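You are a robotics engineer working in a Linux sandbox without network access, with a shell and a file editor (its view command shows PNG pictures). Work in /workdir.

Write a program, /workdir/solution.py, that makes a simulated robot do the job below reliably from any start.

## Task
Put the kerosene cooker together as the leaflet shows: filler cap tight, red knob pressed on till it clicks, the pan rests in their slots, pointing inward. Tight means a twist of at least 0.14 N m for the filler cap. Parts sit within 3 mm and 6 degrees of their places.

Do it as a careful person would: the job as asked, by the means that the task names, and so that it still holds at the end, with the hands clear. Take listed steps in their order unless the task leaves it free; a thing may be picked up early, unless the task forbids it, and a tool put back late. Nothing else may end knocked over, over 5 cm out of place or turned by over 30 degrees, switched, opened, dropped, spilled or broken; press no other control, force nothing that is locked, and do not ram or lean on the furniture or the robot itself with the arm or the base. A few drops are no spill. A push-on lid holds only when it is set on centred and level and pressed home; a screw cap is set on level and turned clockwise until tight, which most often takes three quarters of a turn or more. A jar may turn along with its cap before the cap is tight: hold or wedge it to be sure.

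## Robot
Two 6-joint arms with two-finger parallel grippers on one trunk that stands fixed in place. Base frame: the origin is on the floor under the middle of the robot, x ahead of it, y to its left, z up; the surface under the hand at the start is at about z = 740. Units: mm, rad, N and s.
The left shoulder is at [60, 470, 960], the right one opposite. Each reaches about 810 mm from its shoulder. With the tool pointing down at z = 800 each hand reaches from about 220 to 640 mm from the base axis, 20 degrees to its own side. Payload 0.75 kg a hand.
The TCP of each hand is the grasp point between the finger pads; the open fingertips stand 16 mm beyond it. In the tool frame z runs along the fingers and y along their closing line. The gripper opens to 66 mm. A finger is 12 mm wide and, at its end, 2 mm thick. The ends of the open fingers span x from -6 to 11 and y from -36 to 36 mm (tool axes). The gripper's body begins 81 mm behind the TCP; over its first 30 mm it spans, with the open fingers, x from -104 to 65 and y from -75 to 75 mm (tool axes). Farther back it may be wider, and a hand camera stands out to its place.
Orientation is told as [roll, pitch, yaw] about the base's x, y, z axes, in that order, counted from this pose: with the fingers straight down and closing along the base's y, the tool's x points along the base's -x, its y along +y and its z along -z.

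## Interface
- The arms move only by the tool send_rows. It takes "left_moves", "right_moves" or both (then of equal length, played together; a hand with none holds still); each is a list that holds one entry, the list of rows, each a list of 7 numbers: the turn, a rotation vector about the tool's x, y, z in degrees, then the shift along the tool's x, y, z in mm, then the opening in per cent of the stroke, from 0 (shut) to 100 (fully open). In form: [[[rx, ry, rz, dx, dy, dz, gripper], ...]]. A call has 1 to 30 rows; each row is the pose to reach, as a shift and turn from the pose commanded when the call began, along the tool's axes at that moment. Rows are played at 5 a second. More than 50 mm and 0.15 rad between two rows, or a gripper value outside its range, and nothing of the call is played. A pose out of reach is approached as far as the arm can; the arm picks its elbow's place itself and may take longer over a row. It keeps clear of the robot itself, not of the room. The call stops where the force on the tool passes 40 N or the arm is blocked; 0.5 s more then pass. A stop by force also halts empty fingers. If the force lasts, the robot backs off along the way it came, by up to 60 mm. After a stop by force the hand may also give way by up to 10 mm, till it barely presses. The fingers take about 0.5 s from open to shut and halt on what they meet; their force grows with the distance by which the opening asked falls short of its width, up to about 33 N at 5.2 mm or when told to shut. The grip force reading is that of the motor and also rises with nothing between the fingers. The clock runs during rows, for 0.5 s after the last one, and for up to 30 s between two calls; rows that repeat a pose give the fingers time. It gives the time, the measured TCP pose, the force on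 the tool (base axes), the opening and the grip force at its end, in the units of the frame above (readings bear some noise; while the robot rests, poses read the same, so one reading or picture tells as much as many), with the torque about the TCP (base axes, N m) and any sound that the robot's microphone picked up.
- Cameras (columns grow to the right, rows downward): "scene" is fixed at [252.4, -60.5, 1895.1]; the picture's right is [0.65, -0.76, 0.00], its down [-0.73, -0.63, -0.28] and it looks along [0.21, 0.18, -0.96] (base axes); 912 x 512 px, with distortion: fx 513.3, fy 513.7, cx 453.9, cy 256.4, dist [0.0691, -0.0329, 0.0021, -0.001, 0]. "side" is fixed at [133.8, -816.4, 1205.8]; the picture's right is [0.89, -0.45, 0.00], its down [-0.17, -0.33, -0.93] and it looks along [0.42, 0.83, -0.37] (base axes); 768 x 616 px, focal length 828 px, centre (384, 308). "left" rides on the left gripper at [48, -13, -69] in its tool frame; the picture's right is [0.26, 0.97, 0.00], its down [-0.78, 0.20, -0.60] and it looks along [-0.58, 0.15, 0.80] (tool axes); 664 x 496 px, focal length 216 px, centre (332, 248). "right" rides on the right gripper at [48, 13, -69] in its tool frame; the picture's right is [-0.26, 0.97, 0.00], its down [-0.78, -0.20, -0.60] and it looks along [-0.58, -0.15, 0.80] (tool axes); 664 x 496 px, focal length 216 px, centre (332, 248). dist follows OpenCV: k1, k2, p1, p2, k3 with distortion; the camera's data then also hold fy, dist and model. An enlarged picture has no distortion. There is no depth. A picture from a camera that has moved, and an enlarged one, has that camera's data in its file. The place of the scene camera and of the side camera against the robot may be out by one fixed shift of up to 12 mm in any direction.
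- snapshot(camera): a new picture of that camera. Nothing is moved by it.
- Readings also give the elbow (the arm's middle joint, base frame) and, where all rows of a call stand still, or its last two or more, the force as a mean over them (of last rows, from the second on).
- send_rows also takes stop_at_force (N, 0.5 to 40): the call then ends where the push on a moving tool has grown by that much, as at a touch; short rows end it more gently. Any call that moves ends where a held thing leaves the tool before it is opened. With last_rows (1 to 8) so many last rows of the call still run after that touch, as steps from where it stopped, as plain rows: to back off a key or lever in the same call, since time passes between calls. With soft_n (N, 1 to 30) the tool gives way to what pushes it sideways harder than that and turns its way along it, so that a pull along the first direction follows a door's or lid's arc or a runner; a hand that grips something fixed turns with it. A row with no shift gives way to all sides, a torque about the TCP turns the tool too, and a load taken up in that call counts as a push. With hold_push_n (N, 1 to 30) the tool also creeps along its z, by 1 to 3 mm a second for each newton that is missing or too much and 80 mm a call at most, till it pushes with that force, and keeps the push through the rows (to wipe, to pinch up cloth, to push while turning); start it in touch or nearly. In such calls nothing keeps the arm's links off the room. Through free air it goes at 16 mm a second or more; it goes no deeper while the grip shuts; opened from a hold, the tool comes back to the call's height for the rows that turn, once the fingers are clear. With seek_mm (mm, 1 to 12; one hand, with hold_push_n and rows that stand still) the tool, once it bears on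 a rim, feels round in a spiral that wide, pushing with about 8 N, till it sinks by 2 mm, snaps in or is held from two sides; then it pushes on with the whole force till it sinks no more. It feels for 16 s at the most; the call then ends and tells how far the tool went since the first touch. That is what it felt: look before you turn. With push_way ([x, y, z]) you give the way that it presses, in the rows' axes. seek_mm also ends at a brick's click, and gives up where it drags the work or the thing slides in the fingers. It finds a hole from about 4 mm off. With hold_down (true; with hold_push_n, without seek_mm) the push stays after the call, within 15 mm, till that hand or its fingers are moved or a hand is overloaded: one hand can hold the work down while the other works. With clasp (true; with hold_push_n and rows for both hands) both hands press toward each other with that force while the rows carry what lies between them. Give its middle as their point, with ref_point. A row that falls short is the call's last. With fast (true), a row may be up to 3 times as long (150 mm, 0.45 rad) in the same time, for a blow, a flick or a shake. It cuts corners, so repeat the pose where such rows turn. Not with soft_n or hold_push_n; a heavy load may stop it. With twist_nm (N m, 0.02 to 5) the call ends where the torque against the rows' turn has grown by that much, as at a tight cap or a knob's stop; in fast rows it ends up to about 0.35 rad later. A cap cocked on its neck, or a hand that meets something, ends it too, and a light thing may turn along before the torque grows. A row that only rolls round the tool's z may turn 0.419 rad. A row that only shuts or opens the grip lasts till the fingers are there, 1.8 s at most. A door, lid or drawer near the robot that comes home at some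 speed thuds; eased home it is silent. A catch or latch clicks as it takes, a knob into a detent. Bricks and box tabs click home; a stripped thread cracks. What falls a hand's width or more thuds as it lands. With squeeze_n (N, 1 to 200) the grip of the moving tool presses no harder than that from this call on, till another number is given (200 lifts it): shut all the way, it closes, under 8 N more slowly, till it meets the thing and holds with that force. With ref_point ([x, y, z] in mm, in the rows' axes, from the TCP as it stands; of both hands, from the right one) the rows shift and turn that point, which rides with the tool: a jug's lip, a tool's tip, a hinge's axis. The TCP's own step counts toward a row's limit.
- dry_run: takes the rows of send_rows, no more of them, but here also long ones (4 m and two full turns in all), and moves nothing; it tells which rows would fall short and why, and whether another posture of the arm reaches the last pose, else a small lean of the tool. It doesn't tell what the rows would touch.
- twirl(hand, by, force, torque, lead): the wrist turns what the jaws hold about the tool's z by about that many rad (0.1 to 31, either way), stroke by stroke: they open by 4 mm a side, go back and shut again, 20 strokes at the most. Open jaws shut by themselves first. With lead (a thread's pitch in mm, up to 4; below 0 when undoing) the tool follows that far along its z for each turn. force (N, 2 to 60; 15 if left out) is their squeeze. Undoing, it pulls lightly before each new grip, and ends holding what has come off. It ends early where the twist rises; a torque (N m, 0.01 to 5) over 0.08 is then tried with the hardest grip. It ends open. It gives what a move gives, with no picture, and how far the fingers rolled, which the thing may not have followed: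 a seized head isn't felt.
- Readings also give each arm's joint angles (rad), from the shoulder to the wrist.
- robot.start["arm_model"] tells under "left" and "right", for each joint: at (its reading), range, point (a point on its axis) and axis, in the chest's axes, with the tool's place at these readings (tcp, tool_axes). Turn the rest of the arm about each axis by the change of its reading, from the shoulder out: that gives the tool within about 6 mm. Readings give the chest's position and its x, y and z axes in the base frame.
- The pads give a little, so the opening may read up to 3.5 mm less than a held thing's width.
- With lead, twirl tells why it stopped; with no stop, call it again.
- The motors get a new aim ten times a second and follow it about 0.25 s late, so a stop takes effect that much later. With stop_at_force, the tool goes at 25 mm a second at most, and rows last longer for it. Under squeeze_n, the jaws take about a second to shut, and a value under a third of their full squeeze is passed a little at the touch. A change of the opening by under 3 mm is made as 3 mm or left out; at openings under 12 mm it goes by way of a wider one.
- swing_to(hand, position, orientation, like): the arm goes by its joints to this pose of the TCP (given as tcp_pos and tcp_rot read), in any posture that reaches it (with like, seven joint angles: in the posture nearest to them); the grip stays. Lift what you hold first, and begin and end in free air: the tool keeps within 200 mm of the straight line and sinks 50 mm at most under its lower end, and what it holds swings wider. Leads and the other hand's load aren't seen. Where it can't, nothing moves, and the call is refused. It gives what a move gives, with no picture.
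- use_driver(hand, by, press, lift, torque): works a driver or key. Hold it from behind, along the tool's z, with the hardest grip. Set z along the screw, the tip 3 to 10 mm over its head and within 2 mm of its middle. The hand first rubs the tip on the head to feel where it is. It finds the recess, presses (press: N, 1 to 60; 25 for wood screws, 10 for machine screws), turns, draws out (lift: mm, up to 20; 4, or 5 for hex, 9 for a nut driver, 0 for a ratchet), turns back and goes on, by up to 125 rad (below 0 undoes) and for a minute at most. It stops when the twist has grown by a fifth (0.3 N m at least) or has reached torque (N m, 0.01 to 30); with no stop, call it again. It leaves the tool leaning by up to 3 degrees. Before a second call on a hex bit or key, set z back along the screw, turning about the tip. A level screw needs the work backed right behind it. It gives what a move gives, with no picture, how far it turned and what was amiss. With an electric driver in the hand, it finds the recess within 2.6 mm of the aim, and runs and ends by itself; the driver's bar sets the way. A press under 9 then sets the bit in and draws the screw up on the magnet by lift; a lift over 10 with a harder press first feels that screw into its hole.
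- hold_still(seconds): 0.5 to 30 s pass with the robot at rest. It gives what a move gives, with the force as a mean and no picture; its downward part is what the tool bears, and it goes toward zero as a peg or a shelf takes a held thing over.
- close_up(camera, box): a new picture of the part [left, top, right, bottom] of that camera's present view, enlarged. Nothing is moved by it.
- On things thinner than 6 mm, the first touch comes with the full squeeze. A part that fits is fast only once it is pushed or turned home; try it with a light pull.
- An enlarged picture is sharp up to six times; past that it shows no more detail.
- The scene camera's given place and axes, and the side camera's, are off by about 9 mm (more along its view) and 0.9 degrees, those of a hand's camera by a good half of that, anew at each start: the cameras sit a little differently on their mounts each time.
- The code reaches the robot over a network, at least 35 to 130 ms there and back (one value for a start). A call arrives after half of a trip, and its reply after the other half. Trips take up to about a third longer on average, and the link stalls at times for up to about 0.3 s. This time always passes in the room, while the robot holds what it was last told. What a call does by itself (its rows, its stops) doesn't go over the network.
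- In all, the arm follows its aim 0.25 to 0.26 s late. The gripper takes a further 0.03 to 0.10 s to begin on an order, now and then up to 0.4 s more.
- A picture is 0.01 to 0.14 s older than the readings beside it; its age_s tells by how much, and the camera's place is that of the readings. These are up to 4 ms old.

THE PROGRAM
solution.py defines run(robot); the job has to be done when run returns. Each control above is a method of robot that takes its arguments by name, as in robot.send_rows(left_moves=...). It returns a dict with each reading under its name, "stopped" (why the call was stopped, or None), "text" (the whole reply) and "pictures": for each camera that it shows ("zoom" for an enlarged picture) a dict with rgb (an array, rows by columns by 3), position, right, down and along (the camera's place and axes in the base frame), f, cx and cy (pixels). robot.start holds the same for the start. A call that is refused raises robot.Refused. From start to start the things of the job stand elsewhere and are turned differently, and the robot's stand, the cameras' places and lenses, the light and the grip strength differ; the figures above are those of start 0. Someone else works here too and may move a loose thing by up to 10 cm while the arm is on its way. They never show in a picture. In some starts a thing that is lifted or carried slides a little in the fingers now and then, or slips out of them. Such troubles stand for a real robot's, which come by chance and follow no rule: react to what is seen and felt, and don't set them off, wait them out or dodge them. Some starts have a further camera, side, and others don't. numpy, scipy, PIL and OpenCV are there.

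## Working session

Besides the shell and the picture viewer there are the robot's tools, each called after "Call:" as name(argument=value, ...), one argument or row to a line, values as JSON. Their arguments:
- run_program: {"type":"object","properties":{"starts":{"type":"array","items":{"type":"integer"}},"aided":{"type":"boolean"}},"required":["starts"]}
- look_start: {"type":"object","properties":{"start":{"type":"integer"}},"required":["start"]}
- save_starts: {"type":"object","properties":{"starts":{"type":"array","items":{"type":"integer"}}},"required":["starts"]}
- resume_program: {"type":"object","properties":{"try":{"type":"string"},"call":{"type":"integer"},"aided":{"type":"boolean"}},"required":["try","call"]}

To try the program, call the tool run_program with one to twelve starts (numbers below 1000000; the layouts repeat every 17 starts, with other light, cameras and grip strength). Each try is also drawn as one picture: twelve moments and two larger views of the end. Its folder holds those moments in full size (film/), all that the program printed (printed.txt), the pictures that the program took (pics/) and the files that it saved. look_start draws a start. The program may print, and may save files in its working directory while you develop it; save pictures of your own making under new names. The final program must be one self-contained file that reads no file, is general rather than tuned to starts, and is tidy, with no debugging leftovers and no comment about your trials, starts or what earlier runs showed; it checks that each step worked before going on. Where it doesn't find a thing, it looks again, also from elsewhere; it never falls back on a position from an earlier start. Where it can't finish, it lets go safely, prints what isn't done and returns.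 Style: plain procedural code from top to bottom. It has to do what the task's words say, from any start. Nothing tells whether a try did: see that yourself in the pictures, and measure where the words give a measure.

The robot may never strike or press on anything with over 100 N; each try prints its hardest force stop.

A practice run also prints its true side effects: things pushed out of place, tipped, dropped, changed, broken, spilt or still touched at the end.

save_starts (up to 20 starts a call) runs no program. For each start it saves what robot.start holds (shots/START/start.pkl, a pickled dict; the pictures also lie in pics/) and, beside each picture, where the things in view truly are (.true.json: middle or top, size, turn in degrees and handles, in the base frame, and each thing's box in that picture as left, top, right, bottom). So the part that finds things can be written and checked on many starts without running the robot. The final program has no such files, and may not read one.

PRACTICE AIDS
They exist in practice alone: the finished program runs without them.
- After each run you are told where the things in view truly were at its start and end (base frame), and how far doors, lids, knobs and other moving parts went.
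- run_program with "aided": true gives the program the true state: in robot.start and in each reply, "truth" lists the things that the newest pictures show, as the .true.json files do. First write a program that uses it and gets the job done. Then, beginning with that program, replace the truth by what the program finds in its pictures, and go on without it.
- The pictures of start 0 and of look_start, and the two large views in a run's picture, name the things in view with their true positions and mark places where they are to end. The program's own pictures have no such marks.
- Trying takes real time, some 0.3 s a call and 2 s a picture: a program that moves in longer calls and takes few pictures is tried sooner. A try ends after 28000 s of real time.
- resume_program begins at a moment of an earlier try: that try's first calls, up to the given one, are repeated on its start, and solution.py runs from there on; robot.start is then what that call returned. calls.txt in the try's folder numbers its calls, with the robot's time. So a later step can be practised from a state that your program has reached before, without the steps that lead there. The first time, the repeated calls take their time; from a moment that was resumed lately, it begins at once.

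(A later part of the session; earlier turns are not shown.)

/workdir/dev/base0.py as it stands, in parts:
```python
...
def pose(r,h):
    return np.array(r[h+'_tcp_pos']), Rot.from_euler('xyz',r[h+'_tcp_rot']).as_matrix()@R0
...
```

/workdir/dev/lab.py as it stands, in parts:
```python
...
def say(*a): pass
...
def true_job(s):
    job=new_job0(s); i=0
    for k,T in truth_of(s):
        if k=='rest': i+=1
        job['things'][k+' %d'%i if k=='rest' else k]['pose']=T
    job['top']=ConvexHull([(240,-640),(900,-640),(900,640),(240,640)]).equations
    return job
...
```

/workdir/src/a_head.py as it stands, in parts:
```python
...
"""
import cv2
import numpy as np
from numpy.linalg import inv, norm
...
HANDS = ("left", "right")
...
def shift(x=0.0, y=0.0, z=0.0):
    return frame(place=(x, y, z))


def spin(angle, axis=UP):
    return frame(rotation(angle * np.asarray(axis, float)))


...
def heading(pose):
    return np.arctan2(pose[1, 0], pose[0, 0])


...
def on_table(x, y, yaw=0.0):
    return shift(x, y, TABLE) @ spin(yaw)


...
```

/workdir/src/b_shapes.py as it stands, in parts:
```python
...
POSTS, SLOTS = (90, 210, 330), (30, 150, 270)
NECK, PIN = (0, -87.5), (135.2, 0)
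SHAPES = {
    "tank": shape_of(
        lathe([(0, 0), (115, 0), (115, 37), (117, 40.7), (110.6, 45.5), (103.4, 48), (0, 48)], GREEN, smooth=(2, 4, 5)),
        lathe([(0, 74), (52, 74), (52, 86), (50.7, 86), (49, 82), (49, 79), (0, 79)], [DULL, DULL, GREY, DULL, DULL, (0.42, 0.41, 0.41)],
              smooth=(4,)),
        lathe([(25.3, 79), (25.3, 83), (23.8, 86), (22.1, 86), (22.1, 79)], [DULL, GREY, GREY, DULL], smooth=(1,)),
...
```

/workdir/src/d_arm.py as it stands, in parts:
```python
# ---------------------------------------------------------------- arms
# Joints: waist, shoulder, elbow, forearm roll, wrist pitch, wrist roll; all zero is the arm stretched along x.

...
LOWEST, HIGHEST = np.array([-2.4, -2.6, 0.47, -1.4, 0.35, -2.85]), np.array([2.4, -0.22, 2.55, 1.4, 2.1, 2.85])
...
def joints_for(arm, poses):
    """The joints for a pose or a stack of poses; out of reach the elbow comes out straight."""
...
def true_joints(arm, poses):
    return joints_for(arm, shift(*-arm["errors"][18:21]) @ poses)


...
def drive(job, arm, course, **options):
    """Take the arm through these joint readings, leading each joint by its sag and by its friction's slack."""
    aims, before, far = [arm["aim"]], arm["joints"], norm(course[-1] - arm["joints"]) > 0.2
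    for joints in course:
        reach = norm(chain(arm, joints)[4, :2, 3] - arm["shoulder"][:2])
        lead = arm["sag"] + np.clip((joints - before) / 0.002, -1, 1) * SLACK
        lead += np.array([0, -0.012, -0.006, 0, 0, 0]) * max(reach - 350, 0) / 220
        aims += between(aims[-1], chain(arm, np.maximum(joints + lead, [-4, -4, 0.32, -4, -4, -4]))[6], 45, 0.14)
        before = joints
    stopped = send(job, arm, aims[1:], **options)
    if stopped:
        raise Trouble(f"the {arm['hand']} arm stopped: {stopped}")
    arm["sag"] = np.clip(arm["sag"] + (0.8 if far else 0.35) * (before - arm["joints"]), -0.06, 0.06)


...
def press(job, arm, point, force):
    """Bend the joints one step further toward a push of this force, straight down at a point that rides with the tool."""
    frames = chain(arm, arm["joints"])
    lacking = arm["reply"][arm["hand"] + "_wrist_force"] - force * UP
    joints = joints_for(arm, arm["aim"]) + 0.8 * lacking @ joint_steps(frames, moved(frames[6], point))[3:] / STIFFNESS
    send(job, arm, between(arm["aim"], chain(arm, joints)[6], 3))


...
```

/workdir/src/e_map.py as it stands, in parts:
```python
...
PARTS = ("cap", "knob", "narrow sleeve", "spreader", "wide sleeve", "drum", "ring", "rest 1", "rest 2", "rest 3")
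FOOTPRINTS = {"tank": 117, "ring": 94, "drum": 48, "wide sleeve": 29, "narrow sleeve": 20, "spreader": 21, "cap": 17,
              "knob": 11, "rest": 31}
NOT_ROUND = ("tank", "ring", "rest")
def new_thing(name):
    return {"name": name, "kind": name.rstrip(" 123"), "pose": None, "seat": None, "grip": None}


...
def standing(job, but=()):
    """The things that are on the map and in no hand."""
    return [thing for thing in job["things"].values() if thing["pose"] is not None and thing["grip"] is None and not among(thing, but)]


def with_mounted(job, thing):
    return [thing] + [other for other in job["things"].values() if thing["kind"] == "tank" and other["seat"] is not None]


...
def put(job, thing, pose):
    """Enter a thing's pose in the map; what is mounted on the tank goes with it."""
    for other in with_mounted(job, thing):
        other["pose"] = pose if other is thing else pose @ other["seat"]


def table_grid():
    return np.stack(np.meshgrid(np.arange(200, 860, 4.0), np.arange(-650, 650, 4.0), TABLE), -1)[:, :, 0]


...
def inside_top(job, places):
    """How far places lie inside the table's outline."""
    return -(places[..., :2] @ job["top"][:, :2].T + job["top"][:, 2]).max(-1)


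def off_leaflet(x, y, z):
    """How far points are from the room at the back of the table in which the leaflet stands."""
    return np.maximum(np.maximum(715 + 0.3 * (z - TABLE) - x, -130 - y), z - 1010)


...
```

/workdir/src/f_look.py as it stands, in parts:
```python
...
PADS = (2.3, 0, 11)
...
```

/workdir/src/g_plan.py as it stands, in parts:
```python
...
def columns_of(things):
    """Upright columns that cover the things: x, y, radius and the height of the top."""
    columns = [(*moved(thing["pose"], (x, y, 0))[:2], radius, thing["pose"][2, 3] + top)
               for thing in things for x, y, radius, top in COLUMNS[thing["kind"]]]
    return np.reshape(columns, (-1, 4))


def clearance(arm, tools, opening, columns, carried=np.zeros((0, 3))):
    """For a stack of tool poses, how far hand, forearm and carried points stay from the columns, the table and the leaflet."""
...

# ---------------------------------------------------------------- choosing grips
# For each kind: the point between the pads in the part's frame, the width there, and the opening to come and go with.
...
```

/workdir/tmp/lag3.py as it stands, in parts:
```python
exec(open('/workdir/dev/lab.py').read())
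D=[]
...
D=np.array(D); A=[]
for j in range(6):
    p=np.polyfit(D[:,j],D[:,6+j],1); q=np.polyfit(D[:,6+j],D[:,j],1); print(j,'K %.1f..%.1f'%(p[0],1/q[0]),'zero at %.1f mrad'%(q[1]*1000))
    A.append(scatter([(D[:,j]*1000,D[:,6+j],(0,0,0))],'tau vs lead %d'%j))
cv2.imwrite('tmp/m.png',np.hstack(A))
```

```bash
cd /workdir && cp -r src tmp/src_1830 && python3 - <<'EOF'
s=open('src/d_arm.py').read()
s=s.replace('joints_for(arm, arm["aim"]) + 0.8 * lacking','joints_for(arm, arm["aim"]) + 0.55 * lacking')
s=s.replace("-0.06, 0.06)","-0.1, 0.1)")
open('src/d_arm.py','w').write(s)

s=open('src/e_map.py').read()
s=s.replace('"seat": None, "grip": None}','"seat": None, "grip": None, "done": False}')
open('src/e_map.py','w').write(s)

s=open('src/g_plan.py').read()
s=s[:s.index("# ---------------------------------------------------------------- choosing grips")]
s+='''# ---------------------------------------------------------------- choosing grips and routes
# For each kind: the point between the pads in the part's frame, the width there, and the opening to come and go with.

HOLDS = {"cap": ((0, 0, 11), 34, 50), "knob": ((0, 0, 14), 22, 38), "narrow sleeve": ((0, 0, 62), 40, 58),
         "spreader": ((0, 0, 18.5), 13, 32), "wide sleeve": ((0, 0, 58), 58, 66), "drum": ((0, 46.6, 68), 3, 17),
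         "ring": ((0, 70, 7.5), 48, 64), "rest": ((6, 0, 26), 10, 30), "tank": ((95, 0, 135), 17.6, 40)}

# For each kind: its seat on what bears it, and the heights above that seat at which it meets something on its way in.
SEATS = {"cap": shift(*NECK, 72), "knob": shift(*PIN, 62), "narrow sleeve": shift(z=79), "spreader": shift(z=68),
         "wide sleeve": shift(z=79), "drum": shift(z=79), "ring": shift(z=164), "rest": shift(59, 0, 4)}
ENTRIES = {"cap": (10,), "knob": (12,), "narrow sleeve": (11,), "spreader": (7,), "wide sleeve": (92, 7), "drum": (92, 7),
           "ring": (13,), "rest": (14,)}


def grips_for(kind):
    """Poses of the tool in the part's frame: turned either way round, and tilted about the closing line."""
    limit = {"ring": 30, "tank": 40}.get(kind, 48)
    tilts = np.radians([tilt for tilt in range(-48, 49, 8) if abs(tilt) <= limit])
    places = np.radians({"ring": range(0, 120, 10), "tank": POSTS}.get(kind, [0]))
    flips = (0, np.pi) if kind in NOT_ROUND + ("drum",) else (0,)
    pads = (1.2, 0, 11) if kind == "cap" else PADS
    return np.array([spin(place) @ shift(*HOLDS[kind][0]) @ spin(flip) @ spin(np.pi + tilt, (0, 1, 0)) @ inv(shift(*pads))
                     for place in places for flip in flips for tilt in tilts])


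def same_poses(kind, pose):
    """The poses at which the part looks as it does at this one."""
    return np.array([pose @ spin(np.radians(angle)) for angle in range(0, 360, {"ring": 120, "rest": 360}.get(kind, 15))])


def seats_for(job, thing):
    """The poses, in the tank's frame, at which the part may be put on."""
    things, kind = job["things"], thing["kind"]
    if kind == "cap":
        return np.array([SEATS[kind], SEATS[kind] @ spin(np.pi)])
    if kind == "rest":
        slots = [things["ring"]["seat"] @ spin(angle) @ SEATS[kind] for angle in np.radians(SLOTS)]
        taken = [other["seat"] for other in things.values() if other["kind"] == kind and other["done"]]
        return np.array([slot for slot in slots if all(norm(slot - seat) > 30 for seat in taken)])
    return same_poses(kind, (things["narrow sleeve"]["seat"] if kind == "spreader" else np.eye(4)) @ SEATS[kind])


def rise_of(kind):
    """How far the hand has to rise from its grip till the fingertips are above the part."""
    return 2 * SHAPES[kind]["middle"][2] - HOLDS[kind][0][2] + 7


def grip_costs(job, arm, thing, poses, grips, entry=0):
    """For each pose of a part and each grip, how awkward it is to work there; infinite where it cannot be done."""
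    kind, tools = thing["kind"], (poses[:, None] @ grips).reshape(-1, 4, 4)
    joints = np.stack([true_joints(arm, shift(z=height) @ tools) for height in (0, max(rise_of(kind), entry) + 12)])
    spare = np.minimum(joints - LOWEST, HIGHEST - joints).min(0)
    tilt = np.arccos(np.clip(-tools[:, 2, 2], -1, 1))
    costs = 2 * tilt + 0.1 * abs(joints[0, :, 5]) + 4 * np.maximum(0.4 - spare[:, 2], 0)
    costs[(spare < (0.1, 0.05, 0.05, 0.1, 0.1, 0.15)).any(1) | (tilt > (0.07 if entry and kind == "cap" else 1))] = np.inf
    fine, columns = np.flatnonzero(np.isfinite(costs)), columns_of(standing(job, but=with_mounted(job, thing)))
    for some in np.array_split(fine, len(fine) // 200 + 1) if len(fine) else ():
        room = clearance(arm, tools[some], HOLDS[kind][2], columns)
        costs[some] += np.where(room > 2, 10 / (abs(room) + 2), np.inf)
    return costs.reshape(len(poses), len(grips))


def plan_move(job, thing, goals, entry=0, extra=0.0):
    """The cheapest way to take a part to one of the goals, which may have extra costs."""
    plans = []
    for arm in job["arms"].values():
        if thing["grip"] is None:
            grips, starts = grips_for(thing["kind"]), same_poses(thing["kind"], thing["pose"])
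            taking = grip_costs(job, arm, thing, starts, grips)
        else:
            grips, starts = inv(thing["grip"])[None], [None]
            taking = np.array([[0 if arm["holds"] is thing else np.inf]])
        usable = np.flatnonzero(np.isfinite(taking.min(0)))
        if len(usable) and len(goals):
            costs = taking.min(0)[usable] + grip_costs(job, arm, thing, goals, grips[usable], entry) + np.reshape(extra, (-1, 1))
            goal, grip = np.unravel_index(costs.argmin(), costs.shape)
            plans.append({"cost": costs.min(), "arm": arm, "start": starts[taking[:, usable[grip]].argmin()],
                          "grip": grips[usable[grip]], "goal": goals[goal]})
    return min(plans, key=lambda plan: plan["cost"], default={"cost": np.inf})


def free_spots(job, thing, avoid=()):
    """Poses on the table, twelve at each place, where the part is clear of all things and of the columns to avoid."""
    grid = table_grid()[32:-32:12, ::10].reshape(-1, 3)
    room = np.minimum(inside_top(job, grid), off_leaflet(*grid.T))
    for x, y, radius, _ in [*columns_of(standing(job, but=[thing])), *avoid]:
        room = np.minimum(room, norm(grid[:, :2] - (x, y), axis=1) - radius)
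    near = np.min([norm(grid[:, :2] - arm["shoulder"][:2], axis=1) for arm in job["arms"].values()], 0) < 620
    places = grid[near & (room > FOOTPRINTS[thing["kind"]] + 28), :2]
    return np.reshape([on_table(*place, yaw) for place in places for yaw in np.radians(range(0, 360, 30))], (-1, 4, 4))


def plan_hand_over(job, thing, goals):
    """The cheapest way to set a part down where one of the hands can take it anew for the goals."""
    kind, spots = thing["kind"], free_spots(job, thing)
    grips, onward = grips_for(kind), np.full(len(spots), np.inf)
    for arm in job["arms"].values():
        leaving = grip_costs(job, arm, thing, goals, grips, ENTRIES[kind][0]).min(0)
        usable = np.isfinite(leaving)
        if usable.any() and len(spots):
            onward = np.minimum(onward, (grip_costs(job, arm, thing, spots, grips[usable]) + leaving[usable]).min(1))
    if kind not in NOT_ROUND:
        onward = np.repeat(onward.reshape(-1, 12).min(1), 12)
    return plan_move(job, thing, spots[np.isfinite(onward)], extra=onward[np.isfinite(onward)])


def plan_aside(job, thing, near, avoid=()):
    """The cheapest way to set a part down on a free spot, at an easy reach from this shoulder."""
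    spots = free_spots(job, thing, avoid)
    extra = abs(norm(spots[:, :2, 3] - near[:2], axis=1) - 430) / 80
    return plan_move(job, thing, spots[extra < 3], extra=extra[extra < 3])


# ---------------------------------------------------------------- choosing where the tank is to stand
# Here places and directions on the table are complex numbers.

TRAIL = 190.0
EASY_REACH = {"cap": 520, "knob": 560, "ring": 530, "rest": 505}


def flat(point):
    return point[0] + 1j * point[1]


def stance_of(pose):
    return flat(pose[:, 3]), flat(pose[:, 0])


def towed(middle, facing, post, way):
    """Where the tank ends when the post at this angle is drawn along a straight way; it trails behind like a cart."""
    out = facing * np.exp(1j * post)
    off = np.angle(out * np.conj(way))
    turn = np.exp(1j * (2 * np.arctan(np.tan(off / 2) * np.exp(-abs(way) / TRAIL)) - off))
    return middle + way + HOLDS["tank"][0][0] * out * (1 - turn), facing * turn


def strain(job, parts, middle, facing, caution):
    """How hard it is to put these parts on a tank that stands so, counted in hand-overs."""
    total = 0
    for thing in parts:
        kind, costs = thing["kind"], []
        seat = middle + facing * {"cap": flat(NECK), "knob": flat(PIN)}.get(kind, 0)
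        for arm in job["arms"].values():
            shoulder = flat(arm["shoulder"])
            away = thing["pose"] is not None and abs(flat(thing["pose"][:, 3]) - shoulder) > (570 if kind == "cap" else 690)
            beyond = np.maximum(abs(seat - shoulder) - EASY_REACH.get(kind, 560) + 25 * caution, 0)
            costs.append((beyond / 35) ** 3 * (1 if kind in ("cap", "knob") else 0.4) + away * (1.2 + 2 * caution))
        total = total + np.min(costs, 0)
    return total


def drags_from(job, middle, facing, loose):
    """All drags from this stance: post, way, the stances passed, the cost, and which of the loose things are in the way."""
    post, off, length = [grid.ravel() for grid in np.meshgrid(np.radians(POSTS), np.radians(range(-90, 91, 15)), range(30, 290, 20))]
    way = length * facing * np.exp(1j * (post + off))
    middles, facings = towed(middle, facing, post, way * np.linspace(0, 1, 9)[:, None])
    wrists = middles + facings * np.exp(1j * post) * np.reshape((95, 140, 185), (3, 1, 1))
    spans = np.array([abs(wrists - flat(arm["shoulder"])) for arm in job["arms"].values()])
    places = np.stack([middles[-1].real, middles[-1].imag], -1)
    fine = ((spans > 260) & (spans < 540)).all(2).any((0, 1)) & (inside_top(job, places) > 122) & (places[:, 0] < 590)
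    in_way = np.zeros((len(loose), len(way)), bool)
    for row, thing in zip(in_way, loose):
        place, size = flat(thing["pose"][:, 3]), FOOTPRINTS[thing["kind"]]
        gaps = np.minimum(abs(middles - place) - 117, abs(middles + facings * PIN[0] - place) - 12) - size
        row[:] = (gaps[1:].min(0) < np.minimum(12 + length / 15, gaps[0] - 1)) | (gaps[-1] < np.minimum(25, gaps[0] - 1))
    return {"post": post[fine], "way": way[fine], "middles": middles.T[fine], "facings": facings.T[fine],
            "cost": (0.7 + length / 300 + (off / 2) ** 2)[fine], "in way": in_way.T[fine]}


def plan_drag(job, parts, caution):
    """The first of at most two drags that best bring the tank within reach for these parts; None where it is best left."""
    tank = job["things"]["tank"]
    loose = standing(job, but=with_mounted(job, tank))
    first = drags_from(job, *stance_of(tank["pose"]), loose)
    ends = first["middles"][:, -1], first["facings"][:, -1]
    totals = first["cost"] + first["in way"].sum(1) + strain(job, parts, *ends, caution)
    staying = strain(job, parts, *stance_of(tank["pose"]), caution)
    for i in np.argsort(first["cost"]):
        if first["cost"][i] + first["in way"][i].sum() + 1 < min(totals.min(), staying):
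            second = drags_from(job, ends[0][i], ends[1][i], loose)
            after = strain(job, parts, second["middles"][:, -1], second["facings"][:, -1], caution)
            both = first["cost"][i] + second["cost"] + (first["in way"][i] | second["in way"]).sum(1) + after
            totals[i] = both.min(initial=totals[i])
    for i in np.argsort(totals)[:(totals < staying - 0.2).sum()]:
        passed = np.array([on_table(m.real, m.imag, np.angle(f)) for m, f in zip(first["middles"][i], first["facings"][i])])
        grips = np.split(grips_for("tank"), 3)[np.argmin(abs(np.radians(POSTS) - first["post"][i]))]
        costs = np.array([grip_costs(job, arm, tank, passed[::4], grips).sum(0) for arm in job["arms"].values()])
        if np.isfinite(costs.min()):
            hand, grip = np.unravel_index(costs.argmin(), costs.shape)
            say("\\ndrag %.1f -> %.1f" % (staying, totals[i]), np.round(first["way"][i]))  # DEBUG
            return {"arm": job["arms"][HANDS[hand]], "grip": grips[grip], "post": first["post"][i], "way": first["way"][i],
                    "passed": passed, "in way": [thing for thing, hit in zip(loose, first["in way"][i]) if hit]}
    return None


'''
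open('src/g_plan.py','w').write(s)
EOF
cat > tmp/simplan.py <<'EOF'
exec(open('/workdir/dev/lab.py').read())
import copy
def D(job,p): return [int(norm(p[:2,3]-a['shoulder'][:2])) for a in job['arms'].values()]
def tilt(pl): return int(round(np.degrees(np.arccos(np.clip(-(pl['goal']@pl['grip'])[2,2],-1,1)))))
def sim(s,edge=240):
    job=true_job(s); T=job['things']; tank=T['tank']; out=[]; n=0
    job['top']=ConvexHull([(edge,-640),(900,-640),(900,640),(edge,640)]).equations
    out.append('tank %s %d'%(tank['pose'][:2,3].round(),np.degrees(heading(tank['pose']))))
    def bring(parts,caution):
        nonlocal n
        for _ in range(4):
            pl=plan_drag(job,parts,caution)
            if not pl: return
            avoid=np.vstack([columns_of([dict(tank,pose=p)]) for p in pl['passed']])
            for th in pl['in way']:
                near=min((a['shoulder'] for a in job['arms'].values()),key=lambda sh:norm(sh-th['pose'][:3,3]))
                a=plan_aside(job,th,near,avoid); n+=1
                if a['cost']>99: out.append('!!NO ASIDE '+th['name']); continue
                th['pose']=a['goal']; out.append('aside '+th['name'])
            put(job,tank,pl['passed'][-1]); n+=1; out.append('DRAG %s %d t%d-> %s %d'%(pl['arm']['hand'][0],abs(pl['way']),np.degrees(np.arccos(-pl['grip'][2,2])),tank['pose'][:2,3].round(),np.degrees(heading(tank['pose']))))
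    for name in PARTS:
        th=T[name]
        if name in('cap','ring'): bring([T[x] for x in (PARTS[:6] if name=='cap' else PARTS[6:])],0)
        for k in range(3):
            goals=tank['pose']@seats_for(job,th); pl=plan_move(job,th,goals,ENTRIES[th['kind']][0])
            if pl['cost']<99: break
            a=plan_hand_over(job,th,goals)
            if a['cost']<99: th['pose']=a['goal']; n+=1; out.append('ferry %s %s%d'%(name,a['arm']['hand'][0],tilt(a)))
            else:
                out.append('?stuck '+name)
                if not T['ring']['done']: bring([T[x] for x in (PARTS[:6] if name!='ring' else PARTS[6:]) if not T[x]['done']],k+1)
        if pl['cost']>99: out.append('!!FAIL '+name); pl=dict(pl,goal=goals[0])
        else: out.append('%s %s%d %.1f'%(name[:4],pl['arm']['hand'][0],tilt(pl),pl['cost']))
        th['seat']=inv(tank['pose'])@pl['goal']; th['done']=True; put(job,tank,tank['pose'])
    return n,out
if __name__=='__main__':
    for s in map(int,sys.argv[1:]):
        t=time.time(); n,out=sim(s); print(s,'extra',n,'%.0fs'%(time.time()-t),' | '.join(out),flush=True)
EOF
export OMP_NUM_THREADS=1 OPENBLAS_NUM_THREADS=1; (python3 tmp/simplan.py 0 1 2 3 4 5 6 7 > tmp/p1.txt 2>&1 &  python3 tmp/simplan.py 8 9 10 11 12 13 14 15 16 > tmp/p2.txt 2>&1; wait); cat tmp/p1.txt tmp/p2.txt
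```

```text
0 extra 6 7s tank [529. 137.] -13 | !!NO ASIDE ring | DRAG l 189 t0-> [474. 299.] 14 | ferry cap r8 | cap l0 2.1 | ferry knob r0 | knob l8 1.9 | ferry narrow sleeve r0 | narr l0 0.6 | ?stuck spreader | ?stuck spreader | ?stuck spreader | !!FAIL spreader | wide l32 4.0 | ferry drum r40 | drum l0 1.7 | ring l0 1.4 | rest l0 1.8 | rest l0 1.5 | rest l0 1.6
/workdir/tmp/simplan.py:20: RuntimeWarning: invalid value encountered in arccos
  put(job,tank,pl['passed'][-1]); n+=1; out.append('DRAG %s %d t%d-> %s %d'%(pl['arm']['hand'][0],abs(pl['way']),np.degrees(np.arccos(-pl['grip'][2,2])),tank['pose'][:2,3].round(),np.degrees(heading(tank['pose']))))
Traceback (most recent call last):
  File "/workdir/tmp/simplan.py", line 38, in <module>
    t=time.time(); n,out=sim(s); print(s,'extra',n,'%.0fs'%(time.time()-t),' | '.join(out),flush=True)
                         ~~~^^^
  File "/workdir/tmp/simplan.py", line 23, in sim
    if name in('cap','ring'): bring([T[x] for x in (PARTS[:6] if name=='cap' else PARTS[6:])],0)
                              ~~~~~^^^^^^^^^^^^^^^^^^^^^^^^^^^^^^^^^^^^^^^^^^^^^^^^^^^^^^^^^^^^^
  File "/workdir/tmp/simplan.py", line 20, in bring
    put(job,tank,pl['passed'][-1]); n+=1; out.append('DRAG %s %d t%d-> %s %d'%(pl['arm']['hand'][0],abs(pl['way']),np.degrees(np.arccos(-pl['grip'][2,2])),tank['pose'][:2,3].round(),np.degrees(heading(tank['pose']))))
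                                                     ~~~~~~~~~~~~~~~~~~~~~~~~^~~~~~~~~~~~~~~~~~~~~~~~~~~~~~~~~~~~~~~~~~~~~~~~~~~~~~~~~~~~~~~~~~~~~~~~~~~~~~~~~~~~~~~~~~~~~~~~~~~~~~~~~~~~~~~~~~~~~~~~~~~~~~~~~~~~~~~~~~~
ValueError: cannot convert float NaN to integer
8 extra 5 14s tank [ 479. -121.] -179 | DRAG r 110 t0-> [ 384. -122.] -160 | cap r0 2.0 | knob r0 1.1 | narr r0 0.6 | spre r0 1.4 | wide r32 3.6 | drum r0 1.6 | ?stuck ring | aside rest 1 | DRAG r 109 t0-> [381. -60.] 168 | aside rest 2 | DRAG l 190 t0-> [369.  97.] 132 | ring l0 1.5 | rest l0 1.4 | rest l0 1.5 | rest l0 2.8
/workdir/tmp/simplan.py:20: RuntimeWarning: invalid value encountered in arccos
  put(job,tank,pl['passed'][-1]); n+=1; out.append('DRAG %s %d t%d-> %s %d'%(pl['arm']['hand'][0],abs(pl['way']),np.degrees(np.arccos(-pl['grip'][2,2])),tank['pose'][:2,3].round(),np.degrees(heading(tank['pose']))))
Traceback (most recent call last):
  File "/workdir/tmp/simplan.py", line 38, in <module>
    t=time.time(); n,out=sim(s); print(s,'extra',n,'%.0fs'%(time.time()-t),' | '.join(out),flush=True)
                         ~~~^^^
  File "/workdir/tmp/simplan.py", line 23, in sim
    if name in('cap','ring'): bring([T[x] for x in (PARTS[:6] if name=='cap' else PARTS[6:])],0)
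                              ~~~~~^^^^^^^^^^^^^^^^^^^^^^^^^^^^^^^^^^^^^^^^^^^^^^^^^^^^^^^^^^^^^
  File "/workdir/tmp/simplan.py", line 20, in bring
    put(job,tank,pl['passed'][-1]); n+=1; out.append('DRAG %s %d t%d-> %s %d'%(pl['arm']['hand'][0],abs(pl['way']),np.degrees(np.arccos(-pl['grip'][2,2])),tank['pose'][:2,3].round(),np.degrees(heading(tank['pose']))))
                                                     ~~~~~~~~~~~~~~~~~~~~~~~~^~~~~~~~~~~~~~~~~~~~~~~~~~~~~~~~~~~~~~~~~~~~~~~~~~~~~~~~~~~~~~~~~~~~~~~~~~~~~~~~~~~~~~~~~~~~~~~~~~~~~~~~~~~~~~~~~~~~~~~~~~~~~~~~~~~~~~~~~~~
ValueError: cannot convert float NaN to integer
```

```bash
cd /workdir
sed -i "s/np.degrees(np.arccos(-pl\['grip'\]\[2,2\]))/np.degrees(np.arccos(min(1,-pl['grip'][2,2])))/" tmp/simplan.py
cat > tmp/lay.py <<'EOF'
exec(open('/workdir/dev/lab.py').read())
def top(job,label,k=.36):
    im=np.full((int(700*k),int(1340*k),3),255,np.uint8); P=lambda x,y:(int((670-y)*k),int((850-x)*k))
    for a in job['arms'].values():
        for r in (550,690): cv2.circle(im,P(*a['shoulder'][:2]),int(r*k),(255,200,200) if r>600 else (150,220,150),1)
    e=job['top']; g=table_grid()[::3,::3].reshape(-1,3); m=abs(inside_top(job,g))<7
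    for p in g[m]: cv2.circle(im,P(*p[:2]),1,(150,150,150),-1)
    for t in standing(job):
        for x,y,r,z in columns_of([t]): cv2.circle(im,P(x,y),max(int(r*k),1),{'cap':(0,160,220),'knob':(0,0,255),'spreader':(200,0,200),'tank':(0,120,0)}.get(t['kind'],(0,0,0)),1,cv2.LINE_AA)
    cv2.putText(im,label,(4,16),0,.6,(0,0,255),2); cv2.rectangle(im,(0,0),im.shape[1::-1],(0,0,0)); return im
if __name__=='__main__':
    ims=[]
    for s in range(17):
        job=true_job(s); ims.append(top(job,str(s)))
    ims+= [0*ims[0]]*3
    cv2.imwrite('tmp/m.png',np.vstack([np.hstack(ims[i:i+4]) for i in range(0,20,4)]))
EOF
python3 tmp/lay.py; python3 - <<'EOF'
import json,glob
for s in range(17):
    t=json.load(open(glob.glob(f'/workdir/shots/{s}/pics/*scene.true.json')[0])); t=t if isinstance(t,list) else t['things']
    print(s,[(x['name'],x['centre'],x.get('size'),x['yaw']) for x in t if not any(w in x['name'] for w in ('tank','cap','knob','sleeve','spreader','drum','ring','rest'))])
EOF
```

```text
0 []
1 []
2 []
3 []
4 []
5 []
6 []
7 []
8 []
9 []
10 []
11 []
12 []
13 [('red rice dough', [485.0, -975.0, 769.0], [39.0, 39.0, 48.0], -90.0), ('steel dough disc', [485.0, -975.0, 742.0], [94.0, 94.0, 5.0], 0.0), ('press piston', [600.0, -980.0, 751.0], [48.0, 48.0, 22.0], -90.0)]
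14 []
15 []
16 []
```

View /workdir/tmp/m.png

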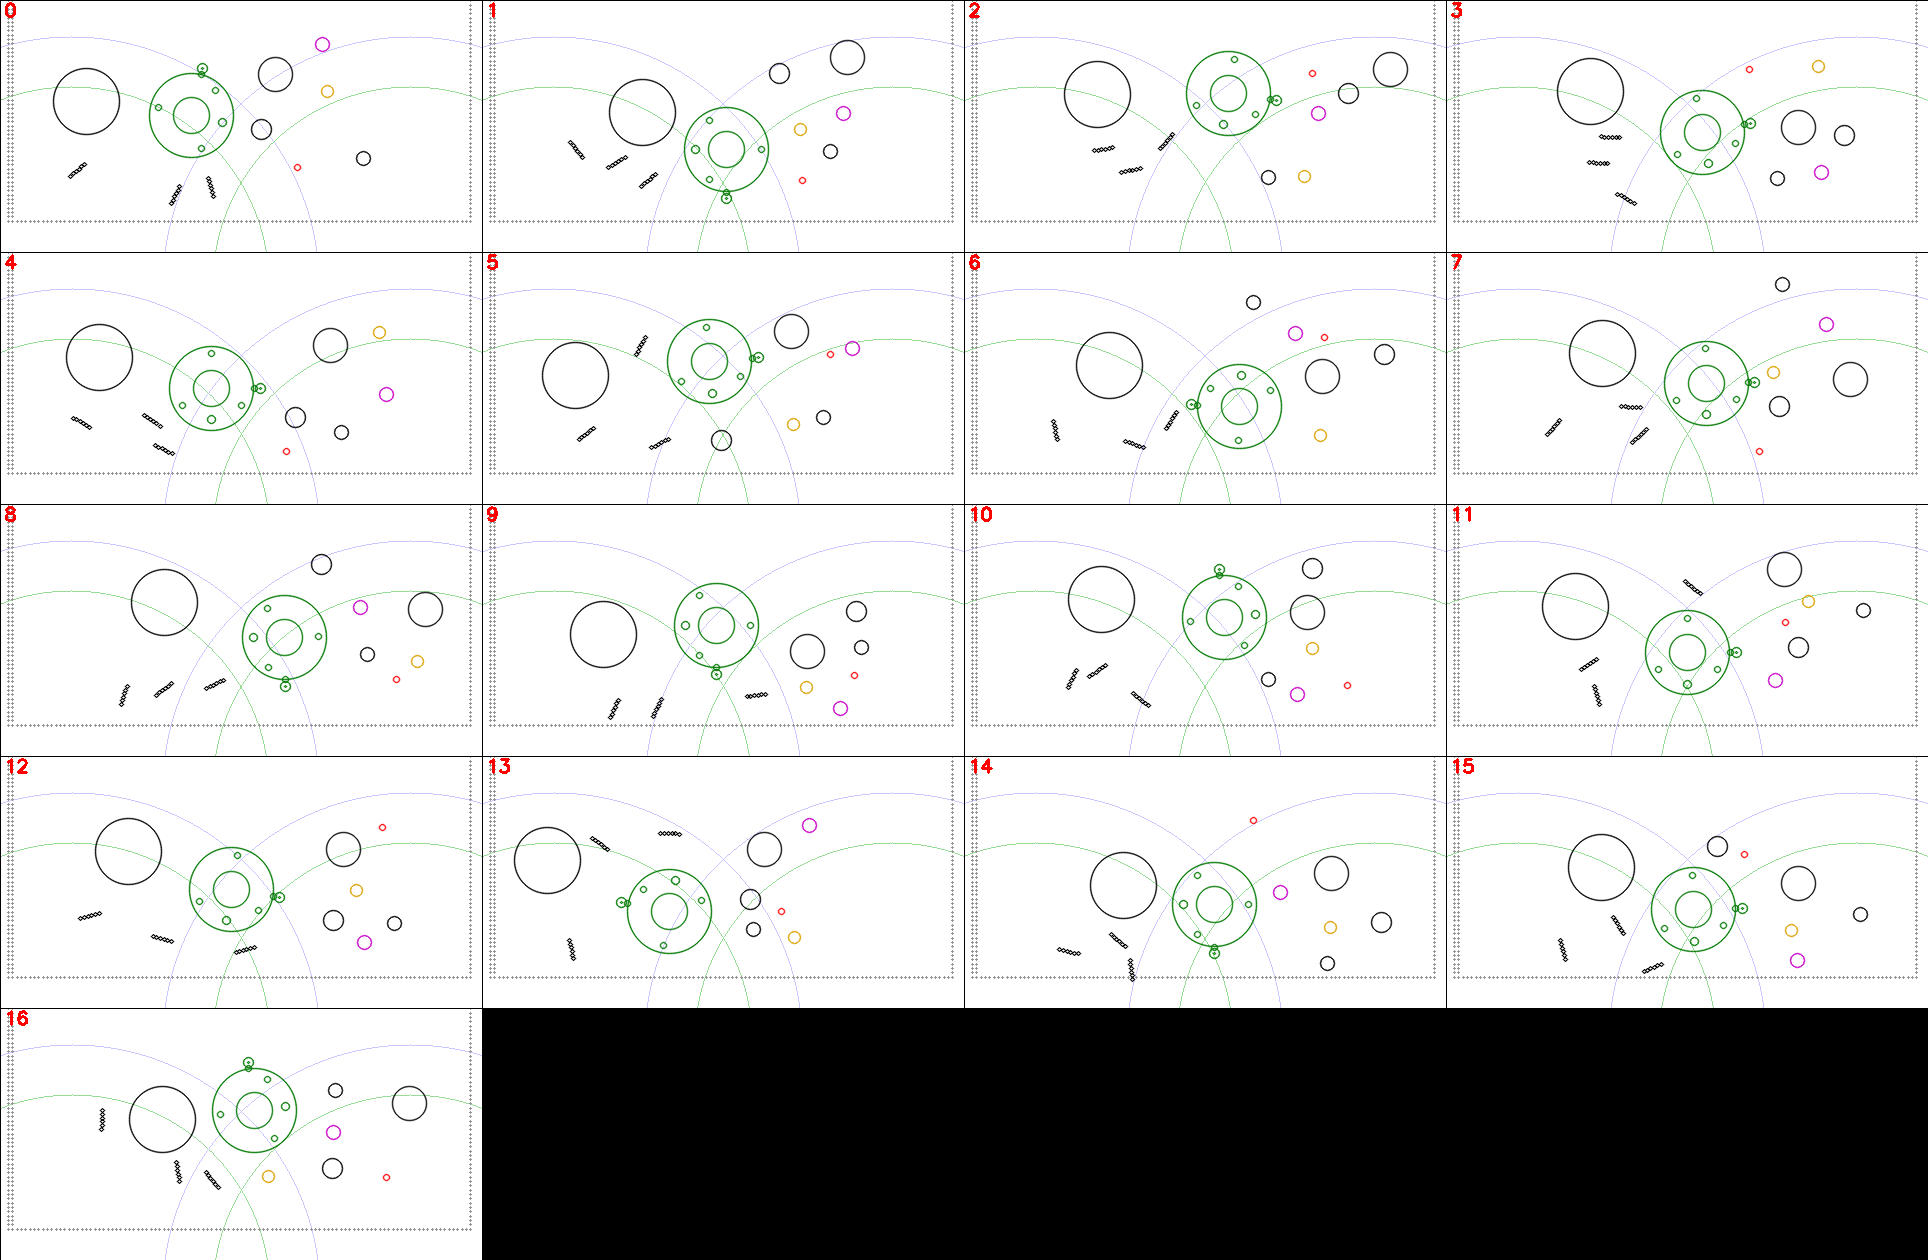

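```bash
cd /workdir && python3 - <<'EOF'
s=open('src/g_plan.py').read()
s=s[:s.index("def strain(")]
s+='''def strain(job, parts, middle, facing, caution):
    """How hard it is to put these parts on a tank that stands so; a drag counts about 1."""
    total = 0
    for thing in parts:
        kind, costs = thing["kind"], []
        seat = middle + facing * {"cap": flat(NECK), "knob": flat(PIN)}.get(kind, 0)
        for arm in job["arms"].values():
            shoulder = flat(arm["shoulder"])
            away = thing["pose"] is not None and abs(flat(thing["pose"][:, 3]) - shoulder) > (570 if kind == "cap" else 660)
            beyond = np.maximum(abs(seat - shoulder) - EASY_REACH.get(kind, 560) + 25 * caution, 0)
            handing = (20 if kind == "ring" else 2.5) * (1 + 2 * caution)
            costs.append((beyond / 35) ** 3 * (1 if kind in ("cap", "knob") else 0.4) + away * handing)
        total = total + np.min(costs, 0)
    return total


def drags_from(job, middle, facing, loose):
    """All drags from this stance: post, way, stance reached, cost, and which of the loose things are in the way."""
    post, off, length = [grid.ravel() for grid in np.meshgrid(np.radians(POSTS), np.radians(range(-120, 121, 20)), range(40, 290, 30))]
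    way = length * facing * np.exp(1j * (post + off))
    middles, facings = towed(middle, facing, post, way * np.linspace(0, 1, 7)[:, None])
    wrists = middles[::3] + facings[::3] * np.exp(1j * post) * np.reshape((95, 140, 185), (3, 1, 1))
    spans = np.array([abs(wrists - flat(arm["shoulder"])) for arm in job["arms"].values()])
    places = np.stack([middles[-1].real, middles[-1].imag], -1)
    fine = ((spans > 270) & (spans < 550)).all(2).any((0, 1)) & (inside_top(job, places) > 122) & (places[:, 0] < 590)
    middles, facings, length = middles[:, fine, None], facings[:, fine, None], length[fine]
    spots, sizes = np.array([flat(thing["pose"][:, 3]) for thing in loose]), [FOOTPRINTS[thing["kind"]] for thing in loose]
    gaps = np.minimum(abs(middles - spots) - 117, abs(middles + facings * PIN[0] - spots) - 12) - sizes
    in_way = gaps[1:].min(0) < np.minimum(14 + length[:, None] / 15, gaps[0] - 1)
    return post[fine], way[fine], middles[-1, :, 0], facings[-1, :, 0], 0.7 + length / 300 + (off[fine] / 2) ** 2, in_way


def grip_for_drag(job, post, way):
    """The arm and the grip on this post that serve best all along the way, and the poses that the tank passes."""
    tank = job["things"]["tank"]
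    passed = np.array([on_table(middle.real, middle.imag, np.angle(facing))
                       for middle, facing in zip(*towed(*stance_of(tank["pose"]), post, way * np.linspace(0, 1, 9)))])
    grips = np.split(grips_for("tank"), 3)[np.argmin(abs(np.radians(POSTS) - post))]
    costs = np.array([grip_costs(job, arm, tank, passed[::4], grips).sum(0) for arm in job["arms"].values()])
    hand, grip = np.unravel_index(costs.argmin(), costs.shape)
    return {"cost": costs.min(), "arm": job["arms"][HANDS[hand]], "grip": grips[grip], "post": post, "way": way, "passed": passed}


def plan_drag(job, parts, caution):
    """The first of the drags that bring the tank within reach for these parts at the least cost; None where it is best left."""
    tank = job["things"]["tank"]
    loose = standing(job, but=with_mounted(job, tank))
    tolls = np.array([3.0 if thing["kind"] == "ring" else 1.2 for thing in loose])
    queue, cheapest = [(0, 0, *stance_of(tank["pose"]), np.zeros(len(loose), bool), None)], {}
    best, best_drag, count = strain(job, parts, *stance_of(tank["pose"]), caution) - 0.3, None, 0
    while queue and queue[0][0] < best:
        cost, _, middle, facing, cleared, first = heappop(queue)
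        total = cost + strain(job, parts, middle, facing, caution)
        if first and total < best and np.isfinite(grip_for_drag(job, *first[:2])["cost"]):
            best, best_drag = total, first
        posts, ways, middles, facings, costs, in_way = drags_from(job, middle, facing, loose)
        costs = cost + costs + (in_way & ~cleared) @ tolls
        for i in np.flatnonzero(costs < best):
            cell = (middles[i].real // 30, middles[i].imag // 30, np.angle(facings[i]) // 0.3)
            if costs[i] < cheapest.get(cell, np.inf) - 0.1:
                cheapest[cell], count = costs[i], count + 1
                heappush(queue, (costs[i], count, middles[i], facings[i], cleared | in_way[i], first or (posts[i], ways[i], in_way[i])))
    say("\\ndrag total %.1f" % best, count)  # DEBUG
    if best_drag is None:
        return None
    return dict(grip_for_drag(job, *best_drag[:2]), blockers=[thing for thing, hit in zip(loose, best_drag[2]) if hit])


'''
open('src/g_plan.py','w').write(s)
s=open('src/a_head.py').read()
s=s.replace("import cv2\n","from heapq import heappop, heappush\n\nimport cv2\n")
open('src/a_head.py','w').write(s)
s=open('tmp/simplan.py').read()
s=s.replace("pl['in way']","pl['blockers']").replace("range(4):","range(6):")
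open('tmp/simplan.py','w').write(s)
EOF
export OMP_NUM_THREADS=1 OPENBLAS_NUM_THREADS=1; (python3 tmp/simplan.py 0 1 2 3 4 5 6 7 > tmp/p1.txt 2>&1 &  python3 tmp/simplan.py 8 9 10 11 12 13 14 15 16 > tmp/p2.txt 2>&1; wait); cat tmp/p1.txt tmp/p2.txt
```

```text
0 extra 8 88s tank [529. 137.] -13 | aside wide sleeve | aside rest 2 | DRAG l 99 t0-> [463.  77.] 2 | aside knob | DRAG r 190 t15-> [427. -76.] 38 | DRAG r 100 t0-> [ 373. -157.] 30 | cap r0 3.4 | knob r8 2.7 | narr r0 0.7 | ?stuck spreader | ?stuck spreader | ?stuck spreader | !!FAIL spreader | wide r0 0.8 | drum r32 5.3 | aside rest 3 | DRAG l 249 t23-> [368.  77.] 1 | ring l0 1.3 | rest l0 1.3 | rest l0 1.8 | rest l16 2.7
1 extra 4 15s tank [434. -10.] 180 | DRAG r 40 t0-> [441. -48.] -176 | DRAG r 100 t0-> [367. -68.] -153 | cap r0 2.7 | knob r0 1.6 | narr r0 0.6 | spre r0 1.4 | wide r32 3.4 | drum r24 3.5 | DRAG r 100 t8-> [376. -17.] 176 | DRAG l 70 t0-> [362.  33.] 159 | ring l0 1.3 | ?stuck rest 1 | ?stuck rest 1 | ?stuck rest 1 | !!FAIL rest 1 | rest l0 1.5 | rest l0 1.5
2 extra 5 7s tank [591. -66.] -99 | DRAG r 100 t15-> [ 515. -126.] -107 | cap r0 2.1 | knob r16 2.8 | narr r8 1.9 | spre r16 3.1 | wide r16 2.5 | drum r16 3.0 | DRAG r 130 t0-> [ 406. -190.] -116 | DRAG r 70 t8-> [ 388. -124.] -110 | aside rest 1 | DRAG l 159 t15-> [363.  34.] -110 | ring l0 1.3 | rest l0 1.3 | rest l0 3.0 | rest l24 3.6
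3 extra 4 6s tank [482. -44.] -79 | DRAG r 40 t0-> [463. -77.] -82 | ferry cap r16 | cap r0 2.0 | knob r32 4.0 | narr r8 1.6 | spre r8 2.8 | wide r16 2.3 | drum r0 2.5 | aside rest 1 | DRAG l 160 t15-> [366.  50.] -82 | ring l0 1.4 | rest l0 1.4 | rest l0 1.7 | rest l24 3.5
4 extra 3 3s tank [472.  82.] -89 | aside wide sleeve | DRAG r 130 t15-> [435. -40.] -80 | cap r0 3.0 | knob r0 1.4 | narr r8 1.7 | spre r16 2.8 | wide r16 2.3 | drum r0 2.9 | DRAG l 130 t0-> [408.  74.] -99 | ring l0 1.2 | rest l0 2.3 | rest l24 4.1 | rest l0 1.9
5 extra 5 4s tank [545.  37.] -85 | DRAG r 69 t23-> [515. -26.] -85 | DRAG r 69 t8-> [475. -80.] -91 | cap r0 3.2 | knob r0 1.4 | narr r8 1.7 | spre r16 2.7 | wide r16 2.7 | drum r24 3.5 | aside rest 2 | DRAG l 190 t15-> [383.  86.] -91 | ring l0 1.3 | rest l8 2.1 | rest l0 1.8 | ferry rest 3 l0 | rest l16 2.6
6 extra 6 48s tank [420. -96.] 88 | DRAG r 70 t0-> [ 364. -120.] 99 | cap r0 2.1 | knob r8 2.4 | ?stuck narrow sleeve | ?stuck narrow sleeve | ?stuck narrow sleeve | !!FAIL narrow sleeve | spre r16 3.3 | wide r0 0.9 | drum r0 1.6 | DRAG r 39 t0-> [ 385. -114.] 111 | aside rest 1 | aside rest 2 | DRAG l 189 t15-> [369.  71.] 123 | ring l0 1.4 | rest l0 1.4 | rest l0 1.7 | ferry rest 3 l0 | rest l16 2.7
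7 extra 5 51s tank [486. -53.] -89 | DRAG r 40 t0-> [466. -87.] -89 | cap r0 2.8 | knob r0 1.3 | ?stuck narrow sleeve | ?stuck narrow sleeve | DRAG l 130 t15-> [368. -58.] -61 | ?stuck narrow sleeve | !!FAIL narrow sleeve | spre r8 2.8 | wide r8 1.6 | drum r0 1.6 | aside rest 1 | aside rest 2 | DRAG l 190 t0-> [378.  76.] -107 | ring l0 1.4 | rest l0 1.5 | rest l0 1.5 | rest l16 2.8
8 extra 4 20s tank [ 479. -121.] -179 | DRAG r 100 t0-> [ 405. -137.] -156 | cap r0 2.0 | knob r0 1.1 | narr r0 0.6 | spre r0 1.4 | wide r32 3.6 | drum r0 1.6 | aside rest 1 | DRAG r 129 t0-> [375. -58.] 169 | DRAG l 130 t0-> [363.  43.] 141 | ring l0 1.4 | rest l0 1.4 | ?stuck rest 2 | ?stuck rest 2 | ?stuck rest 2 | !!FAIL rest 2 | rest l0 1.5
9 extra 9 19s tank [512.  18.] 180 | aside drum | DRAG r 160 t32-> [ 549. -134.] -168 | DRAG r 100 t0-> [ 505. -177.] -141 | cap r0 2.5 | knob r0 1.2 | narr r0 0.9 | spre r0 2.2 | wide r8 1.7 | drum r0 1.7 | aside rest 2 | DRAG r 130 t0-> [ 455. -109.] -175 | DRAG l 130 t23-> [416. -15.] 156 | DRAG l 70 t0-> [374.  41.] 156 | ring l0 1.3 | rest l0 1.5 | ferry rest 2 r0 | rest r40 5.0 | ferry rest 3 l0 | rest l24 3.2
10 extra 4 3s tank [535. -53.] 6 | DRAG r 159 t8-> [437.  -4.] -34 | DRAG l 70 t8-> [368.   1.] -34 | cap r0 2.2 | knob r0 2.4 | narr r8 1.8 | spre r8 2.6 | wide r24 3.1 | drum r0 2.4 | aside rest 2 | DRAG l 100 t0-> [404.  91.] -26 | ring l0 1.3 | rest l0 1.7 | rest l0 2.5 | rest l16 2.9
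11 extra 2 14s tank [437.  -2.] -89 | DRAG r 40 t0-> [412. -30.] -93 | cap r0 2.1 | knob r0 1.3 | narr r8 1.3 | spre r8 2.7 | wide r16 2.1 | drum r24 3.5 | DRAG l 99 t0-> [388.  64.] -101 | ring l0 1.2 | rest l0 1.8 | ?stuck rest 2 | ?stuck rest 2 | ?stuck rest 2 | !!FAIL rest 2 | rest l0 2.2
12 extra 5 4s tank [479.  26.] -99 | DRAG r 70 t8-> [481. -25.] -82 | DRAG r 70 t0-> [468. -92.] -76 | cap r0 2.3 | knob r16 2.8 | narr r8 1.3 | spre r8 2.6 | wide r16 2.3 | drum r0 2.3 | aside rest 2 | DRAG l 40 t23-> [448. -59.] -80 | DRAG l 130 t8-> [365.  41.] -80 | ring l0 1.3 | rest l0 1.9 | rest r40 6.7 | rest l0 1.4
13 extra 9 25s tank [417. 149.] 79 | DRAG l 70 t0-> [368. 185.] 67 | DRAG l 70 t8-> [362. 117.] 61 | aside cap | aside knob | aside narrow sleeve | aside wide sleeve | DRAG r 280 t15-> [ 368. -163.] 61 | cap r0 2.2 | knob r8 2.3 | narr r0 0.5 | spre r24 3.9 | wide r0 1.0 | drum r24 3.6 | DRAG r 130 t0-> [370. -79.] 27 | DRAG l 159 t0-> [371.  67.] 4 | ring l0 1.2 | ?stuck rest 1 | ?stuck rest 1 | ?stuck rest 1 | !!FAIL rest 1 | rest l0 1.8 | rest l0 2.2
14 extra 5 39s tank [436. -26.] -180 | aside spreader | DRAG r 160 t0-> [ 400. -178.] 168 | cap r0 2.6 | ?stuck knob | ?stuck knob | ?stuck knob | !!FAIL knob | narr r0 1.1 | spre r0 1.5 | wide r0 0.8 | drum r0 1.6 | DRAG r 40 t0-> [ 396. -150.] 158 | DRAG l 129 t23-> [371. -36.] 139 | DRAG l 70 t0-> [362.  31.] 133 | ring l0 1.3 | rest l0 1.8 | rest l0 2.5 | rest l24 3.6
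15 extra 4 6s tank [422. -18.] -88 | cap r0 2.0 | knob r16 2.5 | narr r16 1.7 | spre r16 2.9 | wide r32 3.7 | drum r0 3.1 | aside rest 1 | aside rest 2 | DRAG l 100 t0-> [370.  67.] -88 | ring l0 1.3 | rest l0 1.4 | rest l0 1.4 | ferry rest 3 l0 | rest l16 2.8
16 extra 7 12s tank [565. -36.] 7 | aside cap | aside wide sleeve | DRAG r 219 t15-> [ 366. -120.] -6 | cap r0 2.1 | knob r0 1.6 | narr r16 1.7 | spre r0 1.6 | wide r0 1.0 | drum r0 1.6 | aside rest 1 | aside rest 3 | DRAG l 160 t15-> [384.  39.] -6 | ring l0 1.5 | rest l0 1.3 | rest l16 3.8 | ferry rest 3 l0 | rest l24 3.7
```

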